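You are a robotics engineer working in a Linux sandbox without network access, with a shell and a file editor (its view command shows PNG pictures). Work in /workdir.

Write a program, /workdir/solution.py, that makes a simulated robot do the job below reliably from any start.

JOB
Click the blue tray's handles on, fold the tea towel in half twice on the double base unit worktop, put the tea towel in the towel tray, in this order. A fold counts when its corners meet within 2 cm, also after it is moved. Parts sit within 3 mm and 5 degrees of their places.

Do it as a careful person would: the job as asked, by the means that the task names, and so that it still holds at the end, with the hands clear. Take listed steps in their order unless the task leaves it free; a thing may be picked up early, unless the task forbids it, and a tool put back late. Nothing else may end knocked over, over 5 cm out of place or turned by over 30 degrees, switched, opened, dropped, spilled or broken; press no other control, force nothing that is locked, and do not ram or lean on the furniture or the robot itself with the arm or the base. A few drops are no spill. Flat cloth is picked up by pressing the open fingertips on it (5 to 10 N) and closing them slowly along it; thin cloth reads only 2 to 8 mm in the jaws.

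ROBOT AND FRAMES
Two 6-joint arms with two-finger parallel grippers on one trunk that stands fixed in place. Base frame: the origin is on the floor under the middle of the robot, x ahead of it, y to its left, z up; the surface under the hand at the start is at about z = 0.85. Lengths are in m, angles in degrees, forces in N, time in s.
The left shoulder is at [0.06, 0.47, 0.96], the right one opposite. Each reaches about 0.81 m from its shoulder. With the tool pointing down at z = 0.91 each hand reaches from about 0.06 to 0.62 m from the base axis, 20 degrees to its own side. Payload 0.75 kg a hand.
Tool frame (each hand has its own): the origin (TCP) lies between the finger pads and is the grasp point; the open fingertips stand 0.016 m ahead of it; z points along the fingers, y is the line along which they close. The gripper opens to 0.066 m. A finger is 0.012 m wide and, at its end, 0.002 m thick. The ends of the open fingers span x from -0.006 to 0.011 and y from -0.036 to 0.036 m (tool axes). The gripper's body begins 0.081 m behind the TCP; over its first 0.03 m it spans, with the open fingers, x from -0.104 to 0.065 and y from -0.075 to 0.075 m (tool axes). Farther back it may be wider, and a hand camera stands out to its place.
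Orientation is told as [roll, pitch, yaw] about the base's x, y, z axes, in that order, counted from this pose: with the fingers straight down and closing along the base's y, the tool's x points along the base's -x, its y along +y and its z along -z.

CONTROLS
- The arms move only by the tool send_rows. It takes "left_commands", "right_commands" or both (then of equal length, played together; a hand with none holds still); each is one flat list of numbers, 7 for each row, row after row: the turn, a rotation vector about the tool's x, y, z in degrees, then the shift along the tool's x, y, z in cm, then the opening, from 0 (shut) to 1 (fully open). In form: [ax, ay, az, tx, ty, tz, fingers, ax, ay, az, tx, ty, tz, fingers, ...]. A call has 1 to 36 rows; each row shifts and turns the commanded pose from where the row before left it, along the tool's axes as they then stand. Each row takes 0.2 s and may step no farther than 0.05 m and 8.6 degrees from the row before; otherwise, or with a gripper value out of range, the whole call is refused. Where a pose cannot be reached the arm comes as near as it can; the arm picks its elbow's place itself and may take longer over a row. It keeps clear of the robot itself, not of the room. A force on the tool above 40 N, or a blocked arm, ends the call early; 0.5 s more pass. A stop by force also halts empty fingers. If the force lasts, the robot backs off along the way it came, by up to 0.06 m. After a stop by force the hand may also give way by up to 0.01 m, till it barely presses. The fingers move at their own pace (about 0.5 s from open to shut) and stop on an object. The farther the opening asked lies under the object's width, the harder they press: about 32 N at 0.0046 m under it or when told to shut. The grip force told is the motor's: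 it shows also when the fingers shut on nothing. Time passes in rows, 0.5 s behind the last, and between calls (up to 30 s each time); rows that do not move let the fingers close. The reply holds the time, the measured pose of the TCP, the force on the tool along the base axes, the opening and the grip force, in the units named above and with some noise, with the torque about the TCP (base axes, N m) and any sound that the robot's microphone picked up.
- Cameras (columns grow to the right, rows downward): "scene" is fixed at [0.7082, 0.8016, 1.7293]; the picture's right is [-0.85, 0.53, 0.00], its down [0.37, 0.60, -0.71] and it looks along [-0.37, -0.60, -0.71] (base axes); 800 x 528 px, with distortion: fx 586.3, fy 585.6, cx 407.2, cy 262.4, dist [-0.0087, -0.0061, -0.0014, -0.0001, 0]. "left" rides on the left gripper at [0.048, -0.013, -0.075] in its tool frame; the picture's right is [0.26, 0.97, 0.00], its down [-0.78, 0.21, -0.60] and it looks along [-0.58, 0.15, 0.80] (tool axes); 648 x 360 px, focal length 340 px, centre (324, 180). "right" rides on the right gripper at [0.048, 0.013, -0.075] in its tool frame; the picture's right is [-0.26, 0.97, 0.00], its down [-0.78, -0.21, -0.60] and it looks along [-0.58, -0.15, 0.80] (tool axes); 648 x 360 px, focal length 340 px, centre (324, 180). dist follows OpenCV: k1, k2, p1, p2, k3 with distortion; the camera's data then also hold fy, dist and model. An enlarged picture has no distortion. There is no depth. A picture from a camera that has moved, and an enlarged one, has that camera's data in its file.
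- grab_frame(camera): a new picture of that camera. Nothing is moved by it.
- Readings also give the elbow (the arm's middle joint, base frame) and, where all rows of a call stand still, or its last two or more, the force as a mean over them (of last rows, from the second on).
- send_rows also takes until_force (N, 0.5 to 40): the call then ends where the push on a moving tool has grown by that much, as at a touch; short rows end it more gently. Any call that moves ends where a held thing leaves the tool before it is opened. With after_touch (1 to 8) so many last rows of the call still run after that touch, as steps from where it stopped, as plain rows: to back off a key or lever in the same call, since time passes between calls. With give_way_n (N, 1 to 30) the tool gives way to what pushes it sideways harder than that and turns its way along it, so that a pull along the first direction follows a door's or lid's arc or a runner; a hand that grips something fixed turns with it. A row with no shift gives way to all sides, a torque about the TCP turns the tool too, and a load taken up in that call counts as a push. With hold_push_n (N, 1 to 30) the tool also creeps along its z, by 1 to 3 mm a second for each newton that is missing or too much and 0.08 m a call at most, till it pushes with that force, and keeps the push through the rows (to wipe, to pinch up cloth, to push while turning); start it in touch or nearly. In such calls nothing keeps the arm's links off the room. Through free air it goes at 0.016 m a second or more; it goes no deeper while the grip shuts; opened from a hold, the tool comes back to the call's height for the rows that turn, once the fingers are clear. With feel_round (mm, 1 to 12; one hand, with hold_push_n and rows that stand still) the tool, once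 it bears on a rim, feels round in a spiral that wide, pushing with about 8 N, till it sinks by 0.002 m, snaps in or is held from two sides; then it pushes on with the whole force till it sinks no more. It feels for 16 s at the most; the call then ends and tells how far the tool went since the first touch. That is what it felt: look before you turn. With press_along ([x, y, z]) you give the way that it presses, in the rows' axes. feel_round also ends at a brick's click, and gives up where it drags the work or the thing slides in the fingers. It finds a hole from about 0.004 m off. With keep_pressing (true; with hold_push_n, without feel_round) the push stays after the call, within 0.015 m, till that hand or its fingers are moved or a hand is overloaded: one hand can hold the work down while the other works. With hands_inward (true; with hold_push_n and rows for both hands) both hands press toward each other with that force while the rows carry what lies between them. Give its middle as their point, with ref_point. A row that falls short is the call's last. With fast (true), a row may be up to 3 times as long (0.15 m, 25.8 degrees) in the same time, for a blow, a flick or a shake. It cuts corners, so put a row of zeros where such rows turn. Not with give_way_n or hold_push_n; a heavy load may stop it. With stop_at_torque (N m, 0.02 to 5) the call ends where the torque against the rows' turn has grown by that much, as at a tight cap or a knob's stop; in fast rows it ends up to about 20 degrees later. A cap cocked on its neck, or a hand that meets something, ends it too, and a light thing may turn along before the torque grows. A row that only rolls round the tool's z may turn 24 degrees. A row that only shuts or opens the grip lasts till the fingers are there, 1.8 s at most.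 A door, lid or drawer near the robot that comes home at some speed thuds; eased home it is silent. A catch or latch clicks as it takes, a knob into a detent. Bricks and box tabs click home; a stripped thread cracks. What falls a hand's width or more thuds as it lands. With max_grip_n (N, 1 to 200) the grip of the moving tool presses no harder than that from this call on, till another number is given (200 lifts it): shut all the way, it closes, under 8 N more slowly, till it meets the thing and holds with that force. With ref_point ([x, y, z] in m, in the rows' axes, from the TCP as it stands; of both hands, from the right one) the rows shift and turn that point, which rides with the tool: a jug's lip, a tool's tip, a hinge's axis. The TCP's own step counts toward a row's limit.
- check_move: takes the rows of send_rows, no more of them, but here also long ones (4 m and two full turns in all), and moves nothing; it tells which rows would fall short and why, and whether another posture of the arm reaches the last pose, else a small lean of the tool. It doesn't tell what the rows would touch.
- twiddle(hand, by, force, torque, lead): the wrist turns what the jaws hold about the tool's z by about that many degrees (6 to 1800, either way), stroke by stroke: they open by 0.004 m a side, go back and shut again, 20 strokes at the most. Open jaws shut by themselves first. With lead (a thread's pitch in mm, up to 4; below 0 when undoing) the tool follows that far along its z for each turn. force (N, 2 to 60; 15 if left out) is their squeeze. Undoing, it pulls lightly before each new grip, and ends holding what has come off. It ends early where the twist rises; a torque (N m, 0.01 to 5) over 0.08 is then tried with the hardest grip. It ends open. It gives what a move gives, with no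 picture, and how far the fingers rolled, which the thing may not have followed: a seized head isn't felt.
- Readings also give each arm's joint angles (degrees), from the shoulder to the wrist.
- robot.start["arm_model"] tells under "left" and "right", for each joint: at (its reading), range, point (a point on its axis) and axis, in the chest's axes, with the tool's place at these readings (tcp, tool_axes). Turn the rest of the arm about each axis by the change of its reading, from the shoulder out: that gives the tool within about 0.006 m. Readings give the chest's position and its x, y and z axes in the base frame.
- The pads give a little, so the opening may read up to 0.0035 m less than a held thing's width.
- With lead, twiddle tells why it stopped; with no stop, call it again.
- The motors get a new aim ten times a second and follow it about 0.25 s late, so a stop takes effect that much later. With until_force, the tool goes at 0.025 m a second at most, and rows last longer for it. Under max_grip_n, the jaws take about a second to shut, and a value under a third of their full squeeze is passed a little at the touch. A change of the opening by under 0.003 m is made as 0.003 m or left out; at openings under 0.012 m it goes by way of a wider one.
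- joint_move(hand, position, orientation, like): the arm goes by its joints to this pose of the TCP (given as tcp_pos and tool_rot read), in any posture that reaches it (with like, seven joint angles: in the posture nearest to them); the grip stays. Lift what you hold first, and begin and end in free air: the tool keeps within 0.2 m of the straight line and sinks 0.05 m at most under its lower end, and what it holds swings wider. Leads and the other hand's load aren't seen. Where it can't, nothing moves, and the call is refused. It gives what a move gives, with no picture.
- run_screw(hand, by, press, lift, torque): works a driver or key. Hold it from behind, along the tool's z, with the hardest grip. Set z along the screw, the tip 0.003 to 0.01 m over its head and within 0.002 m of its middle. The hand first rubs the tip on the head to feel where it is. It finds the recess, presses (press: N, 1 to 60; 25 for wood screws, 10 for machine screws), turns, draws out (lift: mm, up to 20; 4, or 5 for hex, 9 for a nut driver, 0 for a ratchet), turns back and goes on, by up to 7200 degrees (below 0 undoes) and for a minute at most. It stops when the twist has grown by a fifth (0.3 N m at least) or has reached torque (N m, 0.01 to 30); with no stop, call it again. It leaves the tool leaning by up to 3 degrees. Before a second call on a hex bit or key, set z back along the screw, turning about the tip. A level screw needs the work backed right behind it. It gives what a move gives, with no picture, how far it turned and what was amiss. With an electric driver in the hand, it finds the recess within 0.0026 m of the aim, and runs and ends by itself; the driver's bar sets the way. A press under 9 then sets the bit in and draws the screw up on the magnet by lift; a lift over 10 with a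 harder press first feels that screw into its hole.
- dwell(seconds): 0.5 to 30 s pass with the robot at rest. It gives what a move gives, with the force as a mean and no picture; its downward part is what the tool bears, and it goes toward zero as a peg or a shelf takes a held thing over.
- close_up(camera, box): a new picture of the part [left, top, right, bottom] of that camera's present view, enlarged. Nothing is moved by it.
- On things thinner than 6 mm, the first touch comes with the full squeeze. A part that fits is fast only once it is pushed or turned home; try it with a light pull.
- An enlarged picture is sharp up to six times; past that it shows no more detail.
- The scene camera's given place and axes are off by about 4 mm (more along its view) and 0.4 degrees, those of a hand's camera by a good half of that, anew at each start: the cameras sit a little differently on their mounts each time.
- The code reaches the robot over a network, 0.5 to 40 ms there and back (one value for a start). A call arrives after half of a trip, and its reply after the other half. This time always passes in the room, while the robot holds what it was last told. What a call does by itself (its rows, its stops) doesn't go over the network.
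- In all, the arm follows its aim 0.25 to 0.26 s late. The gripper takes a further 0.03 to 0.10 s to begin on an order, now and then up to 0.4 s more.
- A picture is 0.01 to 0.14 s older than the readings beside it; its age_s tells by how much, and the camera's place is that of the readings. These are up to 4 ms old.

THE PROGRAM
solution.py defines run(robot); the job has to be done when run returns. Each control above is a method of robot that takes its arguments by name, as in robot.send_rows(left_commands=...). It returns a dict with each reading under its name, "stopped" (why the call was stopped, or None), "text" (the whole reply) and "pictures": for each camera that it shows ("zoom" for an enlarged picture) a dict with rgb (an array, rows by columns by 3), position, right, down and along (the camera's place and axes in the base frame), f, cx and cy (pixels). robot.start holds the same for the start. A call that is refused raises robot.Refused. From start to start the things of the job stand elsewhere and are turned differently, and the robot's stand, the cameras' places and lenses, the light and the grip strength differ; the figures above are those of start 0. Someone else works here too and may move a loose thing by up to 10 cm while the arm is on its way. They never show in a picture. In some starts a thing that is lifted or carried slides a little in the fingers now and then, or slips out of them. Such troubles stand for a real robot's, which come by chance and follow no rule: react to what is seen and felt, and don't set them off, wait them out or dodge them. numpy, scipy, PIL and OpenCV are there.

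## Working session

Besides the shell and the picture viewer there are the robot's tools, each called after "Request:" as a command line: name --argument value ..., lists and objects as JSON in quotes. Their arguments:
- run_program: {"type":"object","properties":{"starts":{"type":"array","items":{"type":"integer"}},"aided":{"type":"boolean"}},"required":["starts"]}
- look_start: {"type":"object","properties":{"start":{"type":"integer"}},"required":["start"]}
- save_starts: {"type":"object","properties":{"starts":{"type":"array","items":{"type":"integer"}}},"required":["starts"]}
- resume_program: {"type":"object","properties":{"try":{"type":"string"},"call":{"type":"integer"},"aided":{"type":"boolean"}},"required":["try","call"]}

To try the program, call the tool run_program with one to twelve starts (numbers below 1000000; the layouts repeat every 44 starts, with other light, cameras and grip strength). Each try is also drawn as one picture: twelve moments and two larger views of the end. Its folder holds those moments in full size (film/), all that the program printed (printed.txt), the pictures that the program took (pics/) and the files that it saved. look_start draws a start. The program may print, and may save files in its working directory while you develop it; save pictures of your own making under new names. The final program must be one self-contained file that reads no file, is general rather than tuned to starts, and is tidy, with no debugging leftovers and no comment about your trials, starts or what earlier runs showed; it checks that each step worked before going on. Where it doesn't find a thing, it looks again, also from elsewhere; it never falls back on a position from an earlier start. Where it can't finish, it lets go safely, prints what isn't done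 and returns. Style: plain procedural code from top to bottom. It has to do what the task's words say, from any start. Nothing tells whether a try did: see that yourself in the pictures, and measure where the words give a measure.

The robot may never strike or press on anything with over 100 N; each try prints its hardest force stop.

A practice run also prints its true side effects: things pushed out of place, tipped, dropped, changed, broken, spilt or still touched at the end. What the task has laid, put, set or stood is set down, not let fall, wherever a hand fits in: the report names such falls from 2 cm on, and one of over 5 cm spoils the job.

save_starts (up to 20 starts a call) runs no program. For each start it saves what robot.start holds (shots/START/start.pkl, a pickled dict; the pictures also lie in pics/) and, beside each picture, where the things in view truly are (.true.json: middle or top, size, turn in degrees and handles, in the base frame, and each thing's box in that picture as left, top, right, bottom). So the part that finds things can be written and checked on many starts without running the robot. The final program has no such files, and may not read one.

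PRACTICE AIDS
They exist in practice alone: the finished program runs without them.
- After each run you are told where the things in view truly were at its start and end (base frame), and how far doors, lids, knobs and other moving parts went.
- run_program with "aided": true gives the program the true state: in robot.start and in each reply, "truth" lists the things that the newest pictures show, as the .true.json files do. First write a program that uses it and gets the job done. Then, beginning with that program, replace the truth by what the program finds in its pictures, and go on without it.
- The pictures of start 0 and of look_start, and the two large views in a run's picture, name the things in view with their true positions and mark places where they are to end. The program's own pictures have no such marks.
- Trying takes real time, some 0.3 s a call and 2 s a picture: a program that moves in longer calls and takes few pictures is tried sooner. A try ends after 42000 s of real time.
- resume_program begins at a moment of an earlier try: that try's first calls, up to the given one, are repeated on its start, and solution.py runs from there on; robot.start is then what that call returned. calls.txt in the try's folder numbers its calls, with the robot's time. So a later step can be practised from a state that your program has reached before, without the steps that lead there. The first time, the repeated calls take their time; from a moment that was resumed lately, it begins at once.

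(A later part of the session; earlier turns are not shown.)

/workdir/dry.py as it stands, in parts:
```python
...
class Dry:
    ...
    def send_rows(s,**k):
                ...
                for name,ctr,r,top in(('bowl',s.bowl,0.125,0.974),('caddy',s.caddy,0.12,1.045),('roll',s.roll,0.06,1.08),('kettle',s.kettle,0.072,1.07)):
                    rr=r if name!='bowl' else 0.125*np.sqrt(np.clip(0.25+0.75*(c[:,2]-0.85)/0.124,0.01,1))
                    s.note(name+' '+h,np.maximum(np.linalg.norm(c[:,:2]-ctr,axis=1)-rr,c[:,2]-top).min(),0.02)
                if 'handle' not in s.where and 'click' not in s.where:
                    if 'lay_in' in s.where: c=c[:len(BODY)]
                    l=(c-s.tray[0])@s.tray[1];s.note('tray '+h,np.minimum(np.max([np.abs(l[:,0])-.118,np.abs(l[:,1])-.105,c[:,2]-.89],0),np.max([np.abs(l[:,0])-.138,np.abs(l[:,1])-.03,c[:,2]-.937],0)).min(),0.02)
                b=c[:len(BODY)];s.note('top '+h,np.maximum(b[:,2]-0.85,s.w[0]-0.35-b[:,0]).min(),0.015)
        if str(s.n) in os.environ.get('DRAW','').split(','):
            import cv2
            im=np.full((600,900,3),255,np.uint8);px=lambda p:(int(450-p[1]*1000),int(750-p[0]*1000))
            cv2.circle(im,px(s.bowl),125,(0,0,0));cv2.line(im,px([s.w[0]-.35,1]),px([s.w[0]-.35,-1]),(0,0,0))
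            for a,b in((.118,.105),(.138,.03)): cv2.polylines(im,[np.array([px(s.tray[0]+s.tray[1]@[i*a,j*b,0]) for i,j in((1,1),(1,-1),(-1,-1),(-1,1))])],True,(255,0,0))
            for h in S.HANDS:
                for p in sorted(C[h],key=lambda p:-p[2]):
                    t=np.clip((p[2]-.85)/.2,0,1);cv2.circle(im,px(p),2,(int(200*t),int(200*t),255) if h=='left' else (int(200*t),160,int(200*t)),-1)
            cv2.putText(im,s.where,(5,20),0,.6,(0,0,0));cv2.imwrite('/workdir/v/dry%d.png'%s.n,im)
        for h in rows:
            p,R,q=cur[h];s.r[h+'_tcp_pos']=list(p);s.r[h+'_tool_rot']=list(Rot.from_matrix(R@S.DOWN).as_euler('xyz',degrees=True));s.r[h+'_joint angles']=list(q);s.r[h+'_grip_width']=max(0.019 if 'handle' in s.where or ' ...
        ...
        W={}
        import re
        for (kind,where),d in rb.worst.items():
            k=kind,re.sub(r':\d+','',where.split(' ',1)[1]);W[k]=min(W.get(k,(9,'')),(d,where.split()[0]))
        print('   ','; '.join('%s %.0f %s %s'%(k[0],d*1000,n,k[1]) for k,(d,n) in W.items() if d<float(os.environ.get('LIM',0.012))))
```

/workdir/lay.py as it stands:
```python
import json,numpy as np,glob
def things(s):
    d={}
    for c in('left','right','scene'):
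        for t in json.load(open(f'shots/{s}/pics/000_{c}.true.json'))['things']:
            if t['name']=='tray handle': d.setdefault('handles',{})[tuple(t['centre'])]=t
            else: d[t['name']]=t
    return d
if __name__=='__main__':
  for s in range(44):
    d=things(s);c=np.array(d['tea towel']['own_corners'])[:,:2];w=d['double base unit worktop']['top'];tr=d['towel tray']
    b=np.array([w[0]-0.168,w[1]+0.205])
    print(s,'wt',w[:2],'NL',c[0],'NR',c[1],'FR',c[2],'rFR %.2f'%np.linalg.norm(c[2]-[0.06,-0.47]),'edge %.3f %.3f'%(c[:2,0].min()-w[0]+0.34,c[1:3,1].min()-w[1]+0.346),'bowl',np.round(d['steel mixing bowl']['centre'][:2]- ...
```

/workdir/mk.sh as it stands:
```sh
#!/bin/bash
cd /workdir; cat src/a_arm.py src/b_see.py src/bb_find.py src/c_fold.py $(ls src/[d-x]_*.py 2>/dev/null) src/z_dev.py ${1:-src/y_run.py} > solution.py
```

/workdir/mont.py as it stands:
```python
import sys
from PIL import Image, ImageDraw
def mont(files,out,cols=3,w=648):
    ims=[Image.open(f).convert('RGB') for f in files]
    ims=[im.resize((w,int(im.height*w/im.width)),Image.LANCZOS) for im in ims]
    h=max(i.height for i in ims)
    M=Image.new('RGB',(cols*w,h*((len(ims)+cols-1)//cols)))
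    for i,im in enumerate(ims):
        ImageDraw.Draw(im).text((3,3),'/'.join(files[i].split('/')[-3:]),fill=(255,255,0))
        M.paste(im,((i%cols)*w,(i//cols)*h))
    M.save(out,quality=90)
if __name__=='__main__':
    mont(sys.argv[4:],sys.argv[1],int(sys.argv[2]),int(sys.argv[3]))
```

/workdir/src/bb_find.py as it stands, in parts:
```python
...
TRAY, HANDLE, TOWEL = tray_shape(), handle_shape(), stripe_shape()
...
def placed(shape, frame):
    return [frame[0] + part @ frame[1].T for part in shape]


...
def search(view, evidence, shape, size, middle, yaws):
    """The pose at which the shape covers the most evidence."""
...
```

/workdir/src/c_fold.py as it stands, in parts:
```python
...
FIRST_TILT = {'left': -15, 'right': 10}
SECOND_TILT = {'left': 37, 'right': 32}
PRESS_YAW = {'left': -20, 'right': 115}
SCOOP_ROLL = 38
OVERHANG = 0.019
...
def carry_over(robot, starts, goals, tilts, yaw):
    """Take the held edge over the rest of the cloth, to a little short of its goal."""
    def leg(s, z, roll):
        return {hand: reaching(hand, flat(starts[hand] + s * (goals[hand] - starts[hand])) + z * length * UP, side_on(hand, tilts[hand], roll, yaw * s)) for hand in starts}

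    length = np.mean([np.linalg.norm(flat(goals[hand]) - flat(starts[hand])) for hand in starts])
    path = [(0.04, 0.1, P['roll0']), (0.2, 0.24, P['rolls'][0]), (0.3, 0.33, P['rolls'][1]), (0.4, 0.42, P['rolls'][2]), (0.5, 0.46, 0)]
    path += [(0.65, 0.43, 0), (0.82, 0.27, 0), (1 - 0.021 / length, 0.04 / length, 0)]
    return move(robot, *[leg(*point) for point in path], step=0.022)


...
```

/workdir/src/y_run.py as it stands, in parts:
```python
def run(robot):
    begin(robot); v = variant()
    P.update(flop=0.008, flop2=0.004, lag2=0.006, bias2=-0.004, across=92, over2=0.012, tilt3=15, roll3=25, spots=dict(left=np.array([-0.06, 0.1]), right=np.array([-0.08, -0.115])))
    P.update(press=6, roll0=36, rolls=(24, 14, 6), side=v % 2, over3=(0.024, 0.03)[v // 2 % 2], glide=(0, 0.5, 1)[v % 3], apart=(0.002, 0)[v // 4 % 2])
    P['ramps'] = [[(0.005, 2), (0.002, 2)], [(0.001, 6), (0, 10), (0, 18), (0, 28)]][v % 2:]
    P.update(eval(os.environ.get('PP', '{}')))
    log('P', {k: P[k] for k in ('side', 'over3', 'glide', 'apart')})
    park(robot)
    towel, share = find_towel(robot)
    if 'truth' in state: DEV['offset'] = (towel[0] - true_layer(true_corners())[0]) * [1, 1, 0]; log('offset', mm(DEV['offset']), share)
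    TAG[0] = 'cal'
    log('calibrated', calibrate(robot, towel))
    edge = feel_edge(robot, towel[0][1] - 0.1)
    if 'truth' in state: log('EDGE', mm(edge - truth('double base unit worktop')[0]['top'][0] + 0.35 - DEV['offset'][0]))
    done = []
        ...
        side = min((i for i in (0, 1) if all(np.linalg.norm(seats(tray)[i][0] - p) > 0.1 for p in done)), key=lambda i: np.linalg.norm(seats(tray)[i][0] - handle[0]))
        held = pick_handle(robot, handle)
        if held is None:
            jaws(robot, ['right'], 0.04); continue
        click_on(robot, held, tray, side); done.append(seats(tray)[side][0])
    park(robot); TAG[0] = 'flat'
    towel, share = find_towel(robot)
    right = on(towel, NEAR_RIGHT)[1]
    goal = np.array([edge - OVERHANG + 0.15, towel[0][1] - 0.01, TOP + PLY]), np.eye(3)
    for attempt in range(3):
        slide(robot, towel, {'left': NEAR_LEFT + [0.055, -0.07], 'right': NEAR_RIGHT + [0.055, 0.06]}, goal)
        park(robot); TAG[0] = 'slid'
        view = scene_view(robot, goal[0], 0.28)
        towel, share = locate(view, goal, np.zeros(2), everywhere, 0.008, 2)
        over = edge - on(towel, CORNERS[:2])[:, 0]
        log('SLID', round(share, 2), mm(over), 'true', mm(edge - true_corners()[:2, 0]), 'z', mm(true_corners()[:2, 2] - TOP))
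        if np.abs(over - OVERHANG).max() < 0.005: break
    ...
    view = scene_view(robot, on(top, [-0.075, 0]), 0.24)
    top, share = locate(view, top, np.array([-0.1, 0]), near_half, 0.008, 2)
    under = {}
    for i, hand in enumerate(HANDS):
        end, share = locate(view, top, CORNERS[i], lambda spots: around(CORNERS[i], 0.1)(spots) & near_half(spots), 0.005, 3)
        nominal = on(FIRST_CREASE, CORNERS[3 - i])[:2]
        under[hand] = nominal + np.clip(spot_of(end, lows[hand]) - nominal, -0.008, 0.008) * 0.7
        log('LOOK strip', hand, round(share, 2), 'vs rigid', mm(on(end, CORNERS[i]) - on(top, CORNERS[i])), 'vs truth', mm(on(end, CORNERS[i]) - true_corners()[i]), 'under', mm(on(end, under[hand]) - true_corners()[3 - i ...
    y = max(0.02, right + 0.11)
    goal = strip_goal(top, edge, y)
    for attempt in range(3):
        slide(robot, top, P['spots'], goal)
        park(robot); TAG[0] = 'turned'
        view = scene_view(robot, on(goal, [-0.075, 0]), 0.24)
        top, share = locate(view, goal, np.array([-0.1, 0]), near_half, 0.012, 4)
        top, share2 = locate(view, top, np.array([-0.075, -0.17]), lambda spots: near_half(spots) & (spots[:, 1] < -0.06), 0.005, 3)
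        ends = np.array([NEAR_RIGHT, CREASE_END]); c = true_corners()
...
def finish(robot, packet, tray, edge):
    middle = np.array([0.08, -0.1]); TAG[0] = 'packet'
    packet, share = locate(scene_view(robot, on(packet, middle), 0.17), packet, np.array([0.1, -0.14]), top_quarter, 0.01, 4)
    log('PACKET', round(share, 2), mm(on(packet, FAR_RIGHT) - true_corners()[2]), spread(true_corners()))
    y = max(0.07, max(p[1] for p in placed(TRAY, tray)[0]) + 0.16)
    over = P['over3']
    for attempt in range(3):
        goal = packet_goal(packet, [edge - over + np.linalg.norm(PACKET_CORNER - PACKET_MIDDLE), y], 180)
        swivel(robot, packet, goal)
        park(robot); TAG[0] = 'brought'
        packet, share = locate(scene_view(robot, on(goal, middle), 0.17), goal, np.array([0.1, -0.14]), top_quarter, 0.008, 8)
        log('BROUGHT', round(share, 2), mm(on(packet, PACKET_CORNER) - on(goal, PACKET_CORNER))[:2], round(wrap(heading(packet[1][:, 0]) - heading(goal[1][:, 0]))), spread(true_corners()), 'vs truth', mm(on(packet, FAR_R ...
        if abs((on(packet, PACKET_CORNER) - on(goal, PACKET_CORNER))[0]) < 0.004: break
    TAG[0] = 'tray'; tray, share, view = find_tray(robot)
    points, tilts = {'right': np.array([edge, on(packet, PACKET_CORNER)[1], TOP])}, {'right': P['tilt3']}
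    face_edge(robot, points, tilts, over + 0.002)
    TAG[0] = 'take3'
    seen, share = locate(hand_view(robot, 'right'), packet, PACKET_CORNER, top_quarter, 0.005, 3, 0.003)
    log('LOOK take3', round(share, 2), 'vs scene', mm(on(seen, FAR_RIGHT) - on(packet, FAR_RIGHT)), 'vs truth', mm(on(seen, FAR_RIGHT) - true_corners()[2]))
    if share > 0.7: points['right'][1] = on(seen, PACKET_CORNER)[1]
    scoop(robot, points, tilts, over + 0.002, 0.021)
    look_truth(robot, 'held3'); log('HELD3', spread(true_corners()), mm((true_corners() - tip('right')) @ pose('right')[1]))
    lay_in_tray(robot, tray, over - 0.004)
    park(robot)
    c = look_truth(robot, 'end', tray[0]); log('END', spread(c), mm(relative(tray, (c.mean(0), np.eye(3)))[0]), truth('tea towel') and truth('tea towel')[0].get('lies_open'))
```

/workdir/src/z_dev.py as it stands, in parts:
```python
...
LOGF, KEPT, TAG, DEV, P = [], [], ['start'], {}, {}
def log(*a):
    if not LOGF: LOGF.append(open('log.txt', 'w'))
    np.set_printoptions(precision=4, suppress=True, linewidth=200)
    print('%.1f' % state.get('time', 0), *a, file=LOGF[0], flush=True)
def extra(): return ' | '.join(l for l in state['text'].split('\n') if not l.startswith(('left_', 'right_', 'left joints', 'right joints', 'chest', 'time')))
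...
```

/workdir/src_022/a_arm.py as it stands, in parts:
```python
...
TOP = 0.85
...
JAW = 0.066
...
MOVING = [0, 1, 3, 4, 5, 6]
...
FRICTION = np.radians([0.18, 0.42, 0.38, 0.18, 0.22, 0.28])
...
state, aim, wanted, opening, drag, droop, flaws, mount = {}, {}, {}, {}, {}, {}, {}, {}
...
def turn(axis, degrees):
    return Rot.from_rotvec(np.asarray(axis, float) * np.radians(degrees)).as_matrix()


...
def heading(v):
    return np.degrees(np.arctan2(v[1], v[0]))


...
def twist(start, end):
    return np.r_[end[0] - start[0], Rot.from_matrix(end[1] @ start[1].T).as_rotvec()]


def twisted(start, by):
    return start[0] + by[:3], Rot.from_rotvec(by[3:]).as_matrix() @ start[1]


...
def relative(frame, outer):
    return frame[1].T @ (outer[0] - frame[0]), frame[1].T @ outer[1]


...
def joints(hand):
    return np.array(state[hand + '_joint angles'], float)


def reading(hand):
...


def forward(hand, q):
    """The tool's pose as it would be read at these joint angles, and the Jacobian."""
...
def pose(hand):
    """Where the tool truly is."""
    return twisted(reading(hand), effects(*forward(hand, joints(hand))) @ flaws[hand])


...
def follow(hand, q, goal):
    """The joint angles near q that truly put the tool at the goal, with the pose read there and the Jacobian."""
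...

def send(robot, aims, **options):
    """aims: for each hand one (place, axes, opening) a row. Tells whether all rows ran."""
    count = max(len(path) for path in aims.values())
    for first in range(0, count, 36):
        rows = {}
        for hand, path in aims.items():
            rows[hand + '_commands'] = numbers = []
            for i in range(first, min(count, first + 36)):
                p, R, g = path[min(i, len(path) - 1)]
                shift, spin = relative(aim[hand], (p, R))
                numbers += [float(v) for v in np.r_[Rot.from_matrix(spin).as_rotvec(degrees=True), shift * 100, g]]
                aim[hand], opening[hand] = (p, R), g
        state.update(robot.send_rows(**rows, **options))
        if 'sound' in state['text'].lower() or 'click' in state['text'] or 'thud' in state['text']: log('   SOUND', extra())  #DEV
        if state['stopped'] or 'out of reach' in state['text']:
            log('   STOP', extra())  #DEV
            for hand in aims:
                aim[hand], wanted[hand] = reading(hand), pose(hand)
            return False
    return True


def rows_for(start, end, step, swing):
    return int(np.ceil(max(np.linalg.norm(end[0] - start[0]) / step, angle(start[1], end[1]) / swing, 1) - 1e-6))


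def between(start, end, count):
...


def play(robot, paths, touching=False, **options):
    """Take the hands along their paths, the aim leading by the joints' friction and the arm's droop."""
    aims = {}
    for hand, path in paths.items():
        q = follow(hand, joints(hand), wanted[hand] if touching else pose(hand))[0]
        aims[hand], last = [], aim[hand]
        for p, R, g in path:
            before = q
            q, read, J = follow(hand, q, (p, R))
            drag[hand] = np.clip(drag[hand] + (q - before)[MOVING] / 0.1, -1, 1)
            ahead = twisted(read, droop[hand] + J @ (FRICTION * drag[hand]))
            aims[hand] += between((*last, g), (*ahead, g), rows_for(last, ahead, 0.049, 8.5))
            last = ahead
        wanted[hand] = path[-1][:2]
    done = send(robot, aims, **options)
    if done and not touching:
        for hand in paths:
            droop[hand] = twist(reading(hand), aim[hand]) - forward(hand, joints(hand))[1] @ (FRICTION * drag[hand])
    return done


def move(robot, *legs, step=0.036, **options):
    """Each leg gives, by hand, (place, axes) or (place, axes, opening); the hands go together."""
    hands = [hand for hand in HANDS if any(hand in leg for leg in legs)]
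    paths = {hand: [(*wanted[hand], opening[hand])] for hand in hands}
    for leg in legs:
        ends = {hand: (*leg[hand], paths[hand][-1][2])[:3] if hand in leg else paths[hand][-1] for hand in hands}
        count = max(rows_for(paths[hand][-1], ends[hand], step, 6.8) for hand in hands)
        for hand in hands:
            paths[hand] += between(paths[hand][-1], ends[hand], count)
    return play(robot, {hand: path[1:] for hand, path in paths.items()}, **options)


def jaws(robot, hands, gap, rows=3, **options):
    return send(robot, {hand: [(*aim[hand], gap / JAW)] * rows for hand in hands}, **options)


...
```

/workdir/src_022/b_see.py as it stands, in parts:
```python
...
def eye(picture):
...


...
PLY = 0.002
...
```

View /workdir/shots/3/pics/000_scene.png

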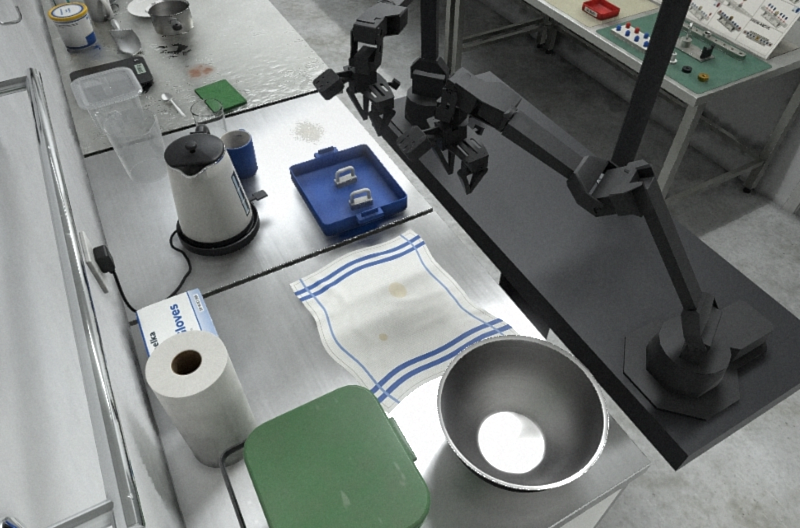

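```bash
cd /workdir && python3 - <<'E'
s=open('src/a_arm.py').read()
s=s.replace("import cv2\n","import re\n\nimport cv2\n",1)
a=s.index("def send("); b=s.index("def rows_for")
s=s[:a]+'''def send(robot, aims, **options):
    """aims: for each hand one (place, axes, opening) a row. Gives the rows left behind one that fell short, else None."""
    count = max(len(path) for path in aims.values())
    for first in range(0, count, 36):
        rows = {}
        for hand, path in aims.items():
            rows[hand + '_commands'] = numbers = []
            for i in range(first, min(count, first + 36)):
                p, R, g = path[min(i, len(path) - 1)]
                shift, spin = relative(aim[hand], (p, R))
                numbers += [float(v) for v in np.r_[Rot.from_matrix(spin).as_rotvec(degrees=True), shift * 100, g]]
                aim[hand], opening[hand] = (p, R), g
        state.update(robot.send_rows(**rows, **options))
        if 'heard' in state['text']: log('   SOUND', extra())  #DEV
        short = re.search(r'out of reach.*?row (\\d+)', state['text'])
        if short or state['stopped']:
            log('   STOP', state['stopped'], '|', extra())  #DEV
            for hand in aims:
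                aim[hand] = reading(hand)
            return count - first - int(short.group(1)) if short else 0
    return None


'''+s[b:]
a=s.index("def play("); b=s.index("def move(")
s=s[:a]+'''def led(hand, path, start):
    """The aims that take the hand along the path, leading by the joints' friction and the arm's droop."""
    q, last, aims = follow(hand, joints(hand), start)[0], aim[hand], []
    for p, R, g in path:
        before = q
        q, read, J = follow(hand, q, (p, R))
        drag[hand] = np.clip(drag[hand] + (q - before)[MOVING] / 0.1, -1, 1)
        ahead = twisted(read, droop[hand] + J @ (FRICTION * drag[hand]))
        aims += between((*last, g), (*ahead, g), rows_for(last, ahead, 0.049, 8.5))
        last = ahead
    return aims


def play(robot, paths, touching=False, **options):
    """Take the hands along their paths, going on past rows that fall short. Tells whether they got to the end."""
    for _ in range(5):
        left = send(robot, {hand: led(hand, path, wanted[hand] if touching else pose(hand)) for hand, path in paths.items()}, **options)
        for hand, path in paths.items():
            wanted[hand] = path[-1][:2] if left is None else pose(hand)
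            if left is None and not touching:
                droop[hand] = twist(reading(hand), aim[hand]) - forward(hand, joints(hand))[1] @ (FRICTION * drag[hand])
        if not left:
            return left is None
        paths = {hand: path[-left:] for hand, path in paths.items()}
    return False


'''+s[b:]
s=s.replace("    return send(robot, {hand: [(*aim[hand], gap / JAW)] * rows for hand in hands}, **options)","    send(robot, {hand: [(*aim[hand], gap / JAW)] * rows for hand in hands}, **options)")
open('src/a_arm.py','w').write(s)
s=open('src/c_fold.py').read()
s=s.replace("SECOND_TILT = {'left': 37, 'right': 32}","SECOND_TILT = {'left': 32, 'right': 36}")
s=s.replace("""    path = [(0.04, 0.1, P['roll0']), (0.2, 0.24, P['rolls'][0]), (0.3, 0.33, P['rolls'][1]), (0.4, 0.42, P['rolls'][2]), (0.5, 0.46, 0)]""","""    path = [(0.04, 0.11, SCOOP_ROLL), (0.2, 0.27, SCOOP_ROLL), (0.3, 0.35, SCOOP_ROLL), (0.4, 0.42, 26), (0.5, 0.46, 10)]""")
open('src/c_fold.py','w').write(s)
y=open('src/y_run.py').read()
y=y.replace("press=6, roll0=36, rolls=(24, 14, 6), side=v % 2, ","press=6, ").replace("('side', 'over3'","('over3'")
open('src/y_run.py','w').write(y)
E
./mk.sh; python3 dry.py 0 14 19 35 7 23 25 39 40 16| cut -c1-700
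```

```text
-- 0 calls 119 t 213
    singular right 10 #90 fold_again/scoop; singular left 9 #94 fold_again/carry_over
-- 14 calls 119 t 216
    tray right 11 #9 feel_edge; tray right -4 #83 slide; tray right 7 #75 fold_once/carry_over; tray right -1 #77 fold_once/lay_down; singular right 11 #90 fold_again/scoop; singular left 10 #90 fold_again/scoop; singular left 7 #94 fold_again/carry_over; tray right 2 #96 fold_again/lay_down
-- 19 calls 123 t 218
    singular left 6 #6 calibrate; tray right 8 #80 fold_once/lay_down; singular right 6 #91 fold_again/face_edge; singular left 9 #91 fold_again/face_edge; singular left 6 #94 fold_again/scoop; singular right 4 #94 fold_again/scoop; singular left 10 #97 fold_again; singular right 9 #97 fold_again; singular left 10 #98 fold_again/carry_over; singular right 10 #98 fold_again/carry_over; tray right -3 #98 fold_again/carry_over; tray right 2 #100 fold_again/lay_down
-- 35 calls 119 t 217
    kettle right 3 #35 click_on; singular right 10 #90 fold_again/scoop; singular left 10 #94 fold_again/carry_over; singular right 10 #94 fold_again/carry_over; tray right 2 #96 fold_again/lay_down; tray right -9 #117 finish/lay_in_tray
-- 7 calls 123 t 216
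    bowl left 10 #8 calibrate; bowl left 1 #79 fold_once/carry_over; bowl left -0 #80 fold_once/lay_down; tray right 11 #80 fold_once/lay_down; singular right 6 #91 fold_again/face_edge; singular left 9 #91 fold_again/face_edge; singular left 6 #94 fold_again/scoop; singular right 4 #94 fold_again/scoop; singular left 10 #97 fold_again; singular right 9 #97 fold_again; singular left 10 #98 fold_again/carry_over; singular right 10 #98 fold_again/carry_over
-- 23 calls 119 t 216
    bowl left 10 #75 fold_once/carry_over; bowl left 12 #76 fold_once/lay_down; singular right 10 #90 fold_again/scoop; singular left 9 #94 fold_again/carry_over; tray right -9 #116 finish/lay_in_tray
-- 25 calls 119 t 217
    singular right 10 #90 fold_again/scoop; singular left 10 #94 fold_again/carry_over; singular right 10 #94 fold_again/carry_over; tray right 2 #97 fold_again/lay_down; tray right -9 #116 finish/lay_in_tray
-- 39 calls 119 t 215
    singular right 10 #90 fold_again/scoop; singular left 10 #94 fold_again/carry_over; singular right 10 #94 fold_again/carry_over; tray right -9 #116 finish/lay_in_tray
-- 40 calls 123 t 216
    bowl left 3 #79 fold_once/carry_over; bowl left 5 #80 fold_once/lay_down; singular right 6 #91 fold_again/face_edge; singular left 9 #91 fold_again/face_edge; singular left 6 #94 fold_again/scoop; singular right 4 #94 fold_again/scoop; singular left 10 #97 fold_again; singular right 9 #97 fold_again; singular left 10 #98 fold_again/carry_over; singular right 10 #98 fold_again/carry_over
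-- 16 calls 119 t 214
    singular left 10 #90 fold_again/scoop; singular left 6 #94 fold_again/carry_over
```

```bash
cd /workdir && sed -i "s/y = max(0.02, right + 0.11)/y = max(0.03, right + 0.13)/; s/tilt3=15, roll3=25/tilt3=7, roll3=20/" src/y_run.py && ./mk.sh && python3 dry.py 14 19 35 7 23 25 16| sed 's/singular [^;]*;\?//g' | cut -c1-700
```

```text
-- 14 calls 119 t 216
    tray right 11 #9 feel_edge; tray right -4 #83 slide; tray right 7 #75 fold_once/carry_over; tray right -1 #77 fold_once/lay_down;   tray right -3 #96 fold_again/lay_down
-- 19 calls 123 t 218
     tray right 8 #80 fold_once/lay_down;        tray right 5 #98 fold_again/carry_over; tray right 9 #99 fold_again/lay_down
-- 35 calls 119 t 217
    kettle right 3 #35 click_on;   tray right 2 #96 fold_again/lay_down; tray right -3 #116 finish/lay_in_tray
-- 7 calls 123 t 216
    bowl left 10 #8 calibrate; bowl left 1 #79 fold_once/carry_over; bowl left -0 #80 fold_once/lay_down; tray right 11 #80 fold_once/lay_down;       
-- 23 calls 119 t 216
    bowl left 10 #75 fold_once/carry_over; bowl left 12 #76 fold_once/lay_down;    tray right -3 #116 finish/lay_in_tray
-- 25 calls 119 t 216
      tray right 9 #98 fold_again/lay_down; tray right -3 #116 finish/lay_in_tray
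-- 16 calls 119 t 213
     
```

```bash
cd /workdir && DRAW=83,77,96 python3 dry.py 14 >/dev/null; DRAW=116 python3 dry.py 35 > /dev/null; python3 mont.py v/m.png 2 700 v/dry83.png v/dry77.png v/dry96.png v/dry116.png
```

```text
(no output)
```

View /workdir/v/m.png

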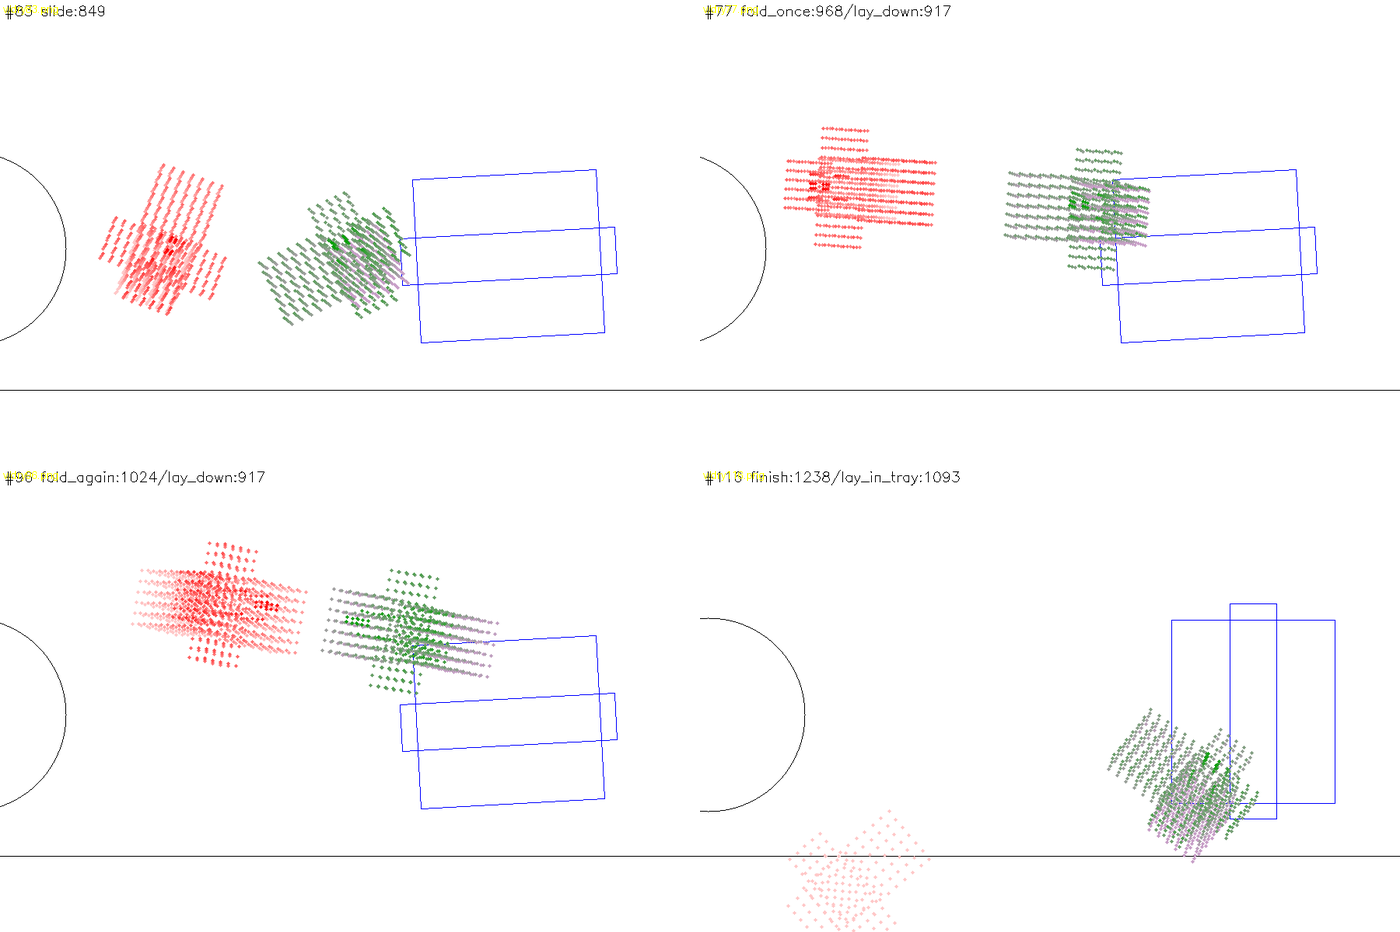

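```bash
cd /workdir && python3 - <<'E'
import lay,numpy as np,solution as S
rows=[]
for s in range(44):
    d=lay.things(s);c=np.array(d['tea towel']['own_corners'])[:,:2];w=d['double base unit worktop']['top'];tr=d['towel tray']
    tray=np.r_[tr['centre'][:2],.85],S.turn(S.UP,tr['yaw']);ymax=max(p[:,1].max() for p in S.placed(S.TRAY,tray))
    y=c[:,1].mean()
    rows.append((s,round(w[0]-.35,3),round(c[:,0].mean(),3),round(y,3),round(y-ymax,3),round(w[1]+.205-.125-y,3),round(y-w[1]+0.35,3),round(S.heading(c[3]+c[2]-c[0]-c[1]))))
for r in sorted(rows,key=lambda r:r[4])[:10]: print(*r)
print()
for r in sorted(rows,key=lambda r:r[5])[:8]: print(*r)
print(np.min(rows,0),np.max(rows,0))
E
```

```text
14 0.248 0.441 0.144 0.208 0.221 0.209 1
39 0.248 0.441 0.044 0.21 0.222 0.208 1
32 0.298 0.511 -0.01 0.216 0.225 0.205 0
26 0.248 0.416 0.032 0.221 0.232 0.197 2
8 0.248 0.441 0.094 0.223 0.221 0.209 1
37 0.248 0.457 0.098 0.228 0.216 0.214 -5
10 0.248 0.463 0.102 0.23 0.213 0.217 -3
4 0.248 0.423 0.094 0.233 0.221 0.209 0
3 0.248 0.46 0.106 0.234 0.208 0.221 4
6 0.248 0.44 0.104 0.235 0.21 0.219 3

7 0.298 0.478 0.013 0.245 0.202 0.228 1
23 0.248 0.448 0.11 0.261 0.205 0.225 2
43 0.298 0.514 0.06 0.276 0.206 0.224 3
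28 0.248 0.479 0.107 0.268 0.207 0.222 1
29 0.248 0.434 0.008 0.256 0.207 0.223 0
30 0.248 0.419 0.108 0.235 0.207 0.223 0
2 0.248 0.47 0.106 0.271 0.208 0.221 -2
3 0.248 0.46 0.106 0.234 0.208 0.221 4
[ 0.     0.248  0.415 -0.01   0.208  0.202  0.197 -5.   ] [43.     0.298  0.556  0.15   0.327  0.232  0.228  6.   ]
```

```bash
cd /workdir && python3 - <<'E'
s=open('src/c_fold.py').read()
s=s.replace("SECOND_TILT = {'left': 32, 'right': 36}","SECOND_TILT = {'left': 34, 'right': 33}")
open('src/c_fold.py','w').write(s)
y=open('src/y_run.py').read()
y=y.replace("goal = np.array([edge - OVERHANG + 0.15, towel[0][1] - 0.01, TOP + PLY]), np.eye(3)","goal = np.array([edge - OVERHANG + 0.15, max(towel[0][1] - 0.015, max(p[:, 1].max() for p in placed(TRAY, tray)) + 0.217), TOP + PLY]), np.eye(3)\n    right = goal[0][1] - 0.1735")
y=y.replace("y = max(0.03, right + 0.13)","y = max(0.03, right + 0.14)")
y=y.replace("y = max(0.07, max(p[1] for p in placed(TRAY, tray)[0]) + 0.16)","y = max(0.07, max(p[:, 1].max() for p in placed(TRAY, tray)) + 0.15)")
open('src/y_run.py','w').write(y)
E
./mk.sh && python3 dry.py 14 39 32 7 | sed 's/singular [^;]*;\?//g' | cut -c1-700
```

```text
-- 14 calls 119 t 216
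    tray right 11 #9 feel_edge; tray right 6 #83 slide; bowl left 10 #75 fold_once/carry_over; bowl left 10 #76 fold_once/lay_down; tray right -5 #76 fold_once/lay_down;    tray right 3 #96 fold_again/lay_down; hands 9 #112 finish/lay_in_tray
-- 39 calls 119 t 215
    bowl left 10 #75 fold_once/carry_over; bowl left 12 #76 fold_once/lay_down;   tray right -3 #116 finish/lay_in_tray
-- 32 calls 123 t 217
    bowl left 8 #79 fold_once/carry_over; bowl left 9 #80 fold_once/lay_down; tray right 0 #81 fold_once/lay_down;       
-- 7 calls 123 t 215
    bowl left 10 #8 calibrate; bowl left 2 #79 fold_once/carry_over; bowl left 4 #80 fold_once/lay_down; tray right 11 #80 fold_once/lay_down;       
```

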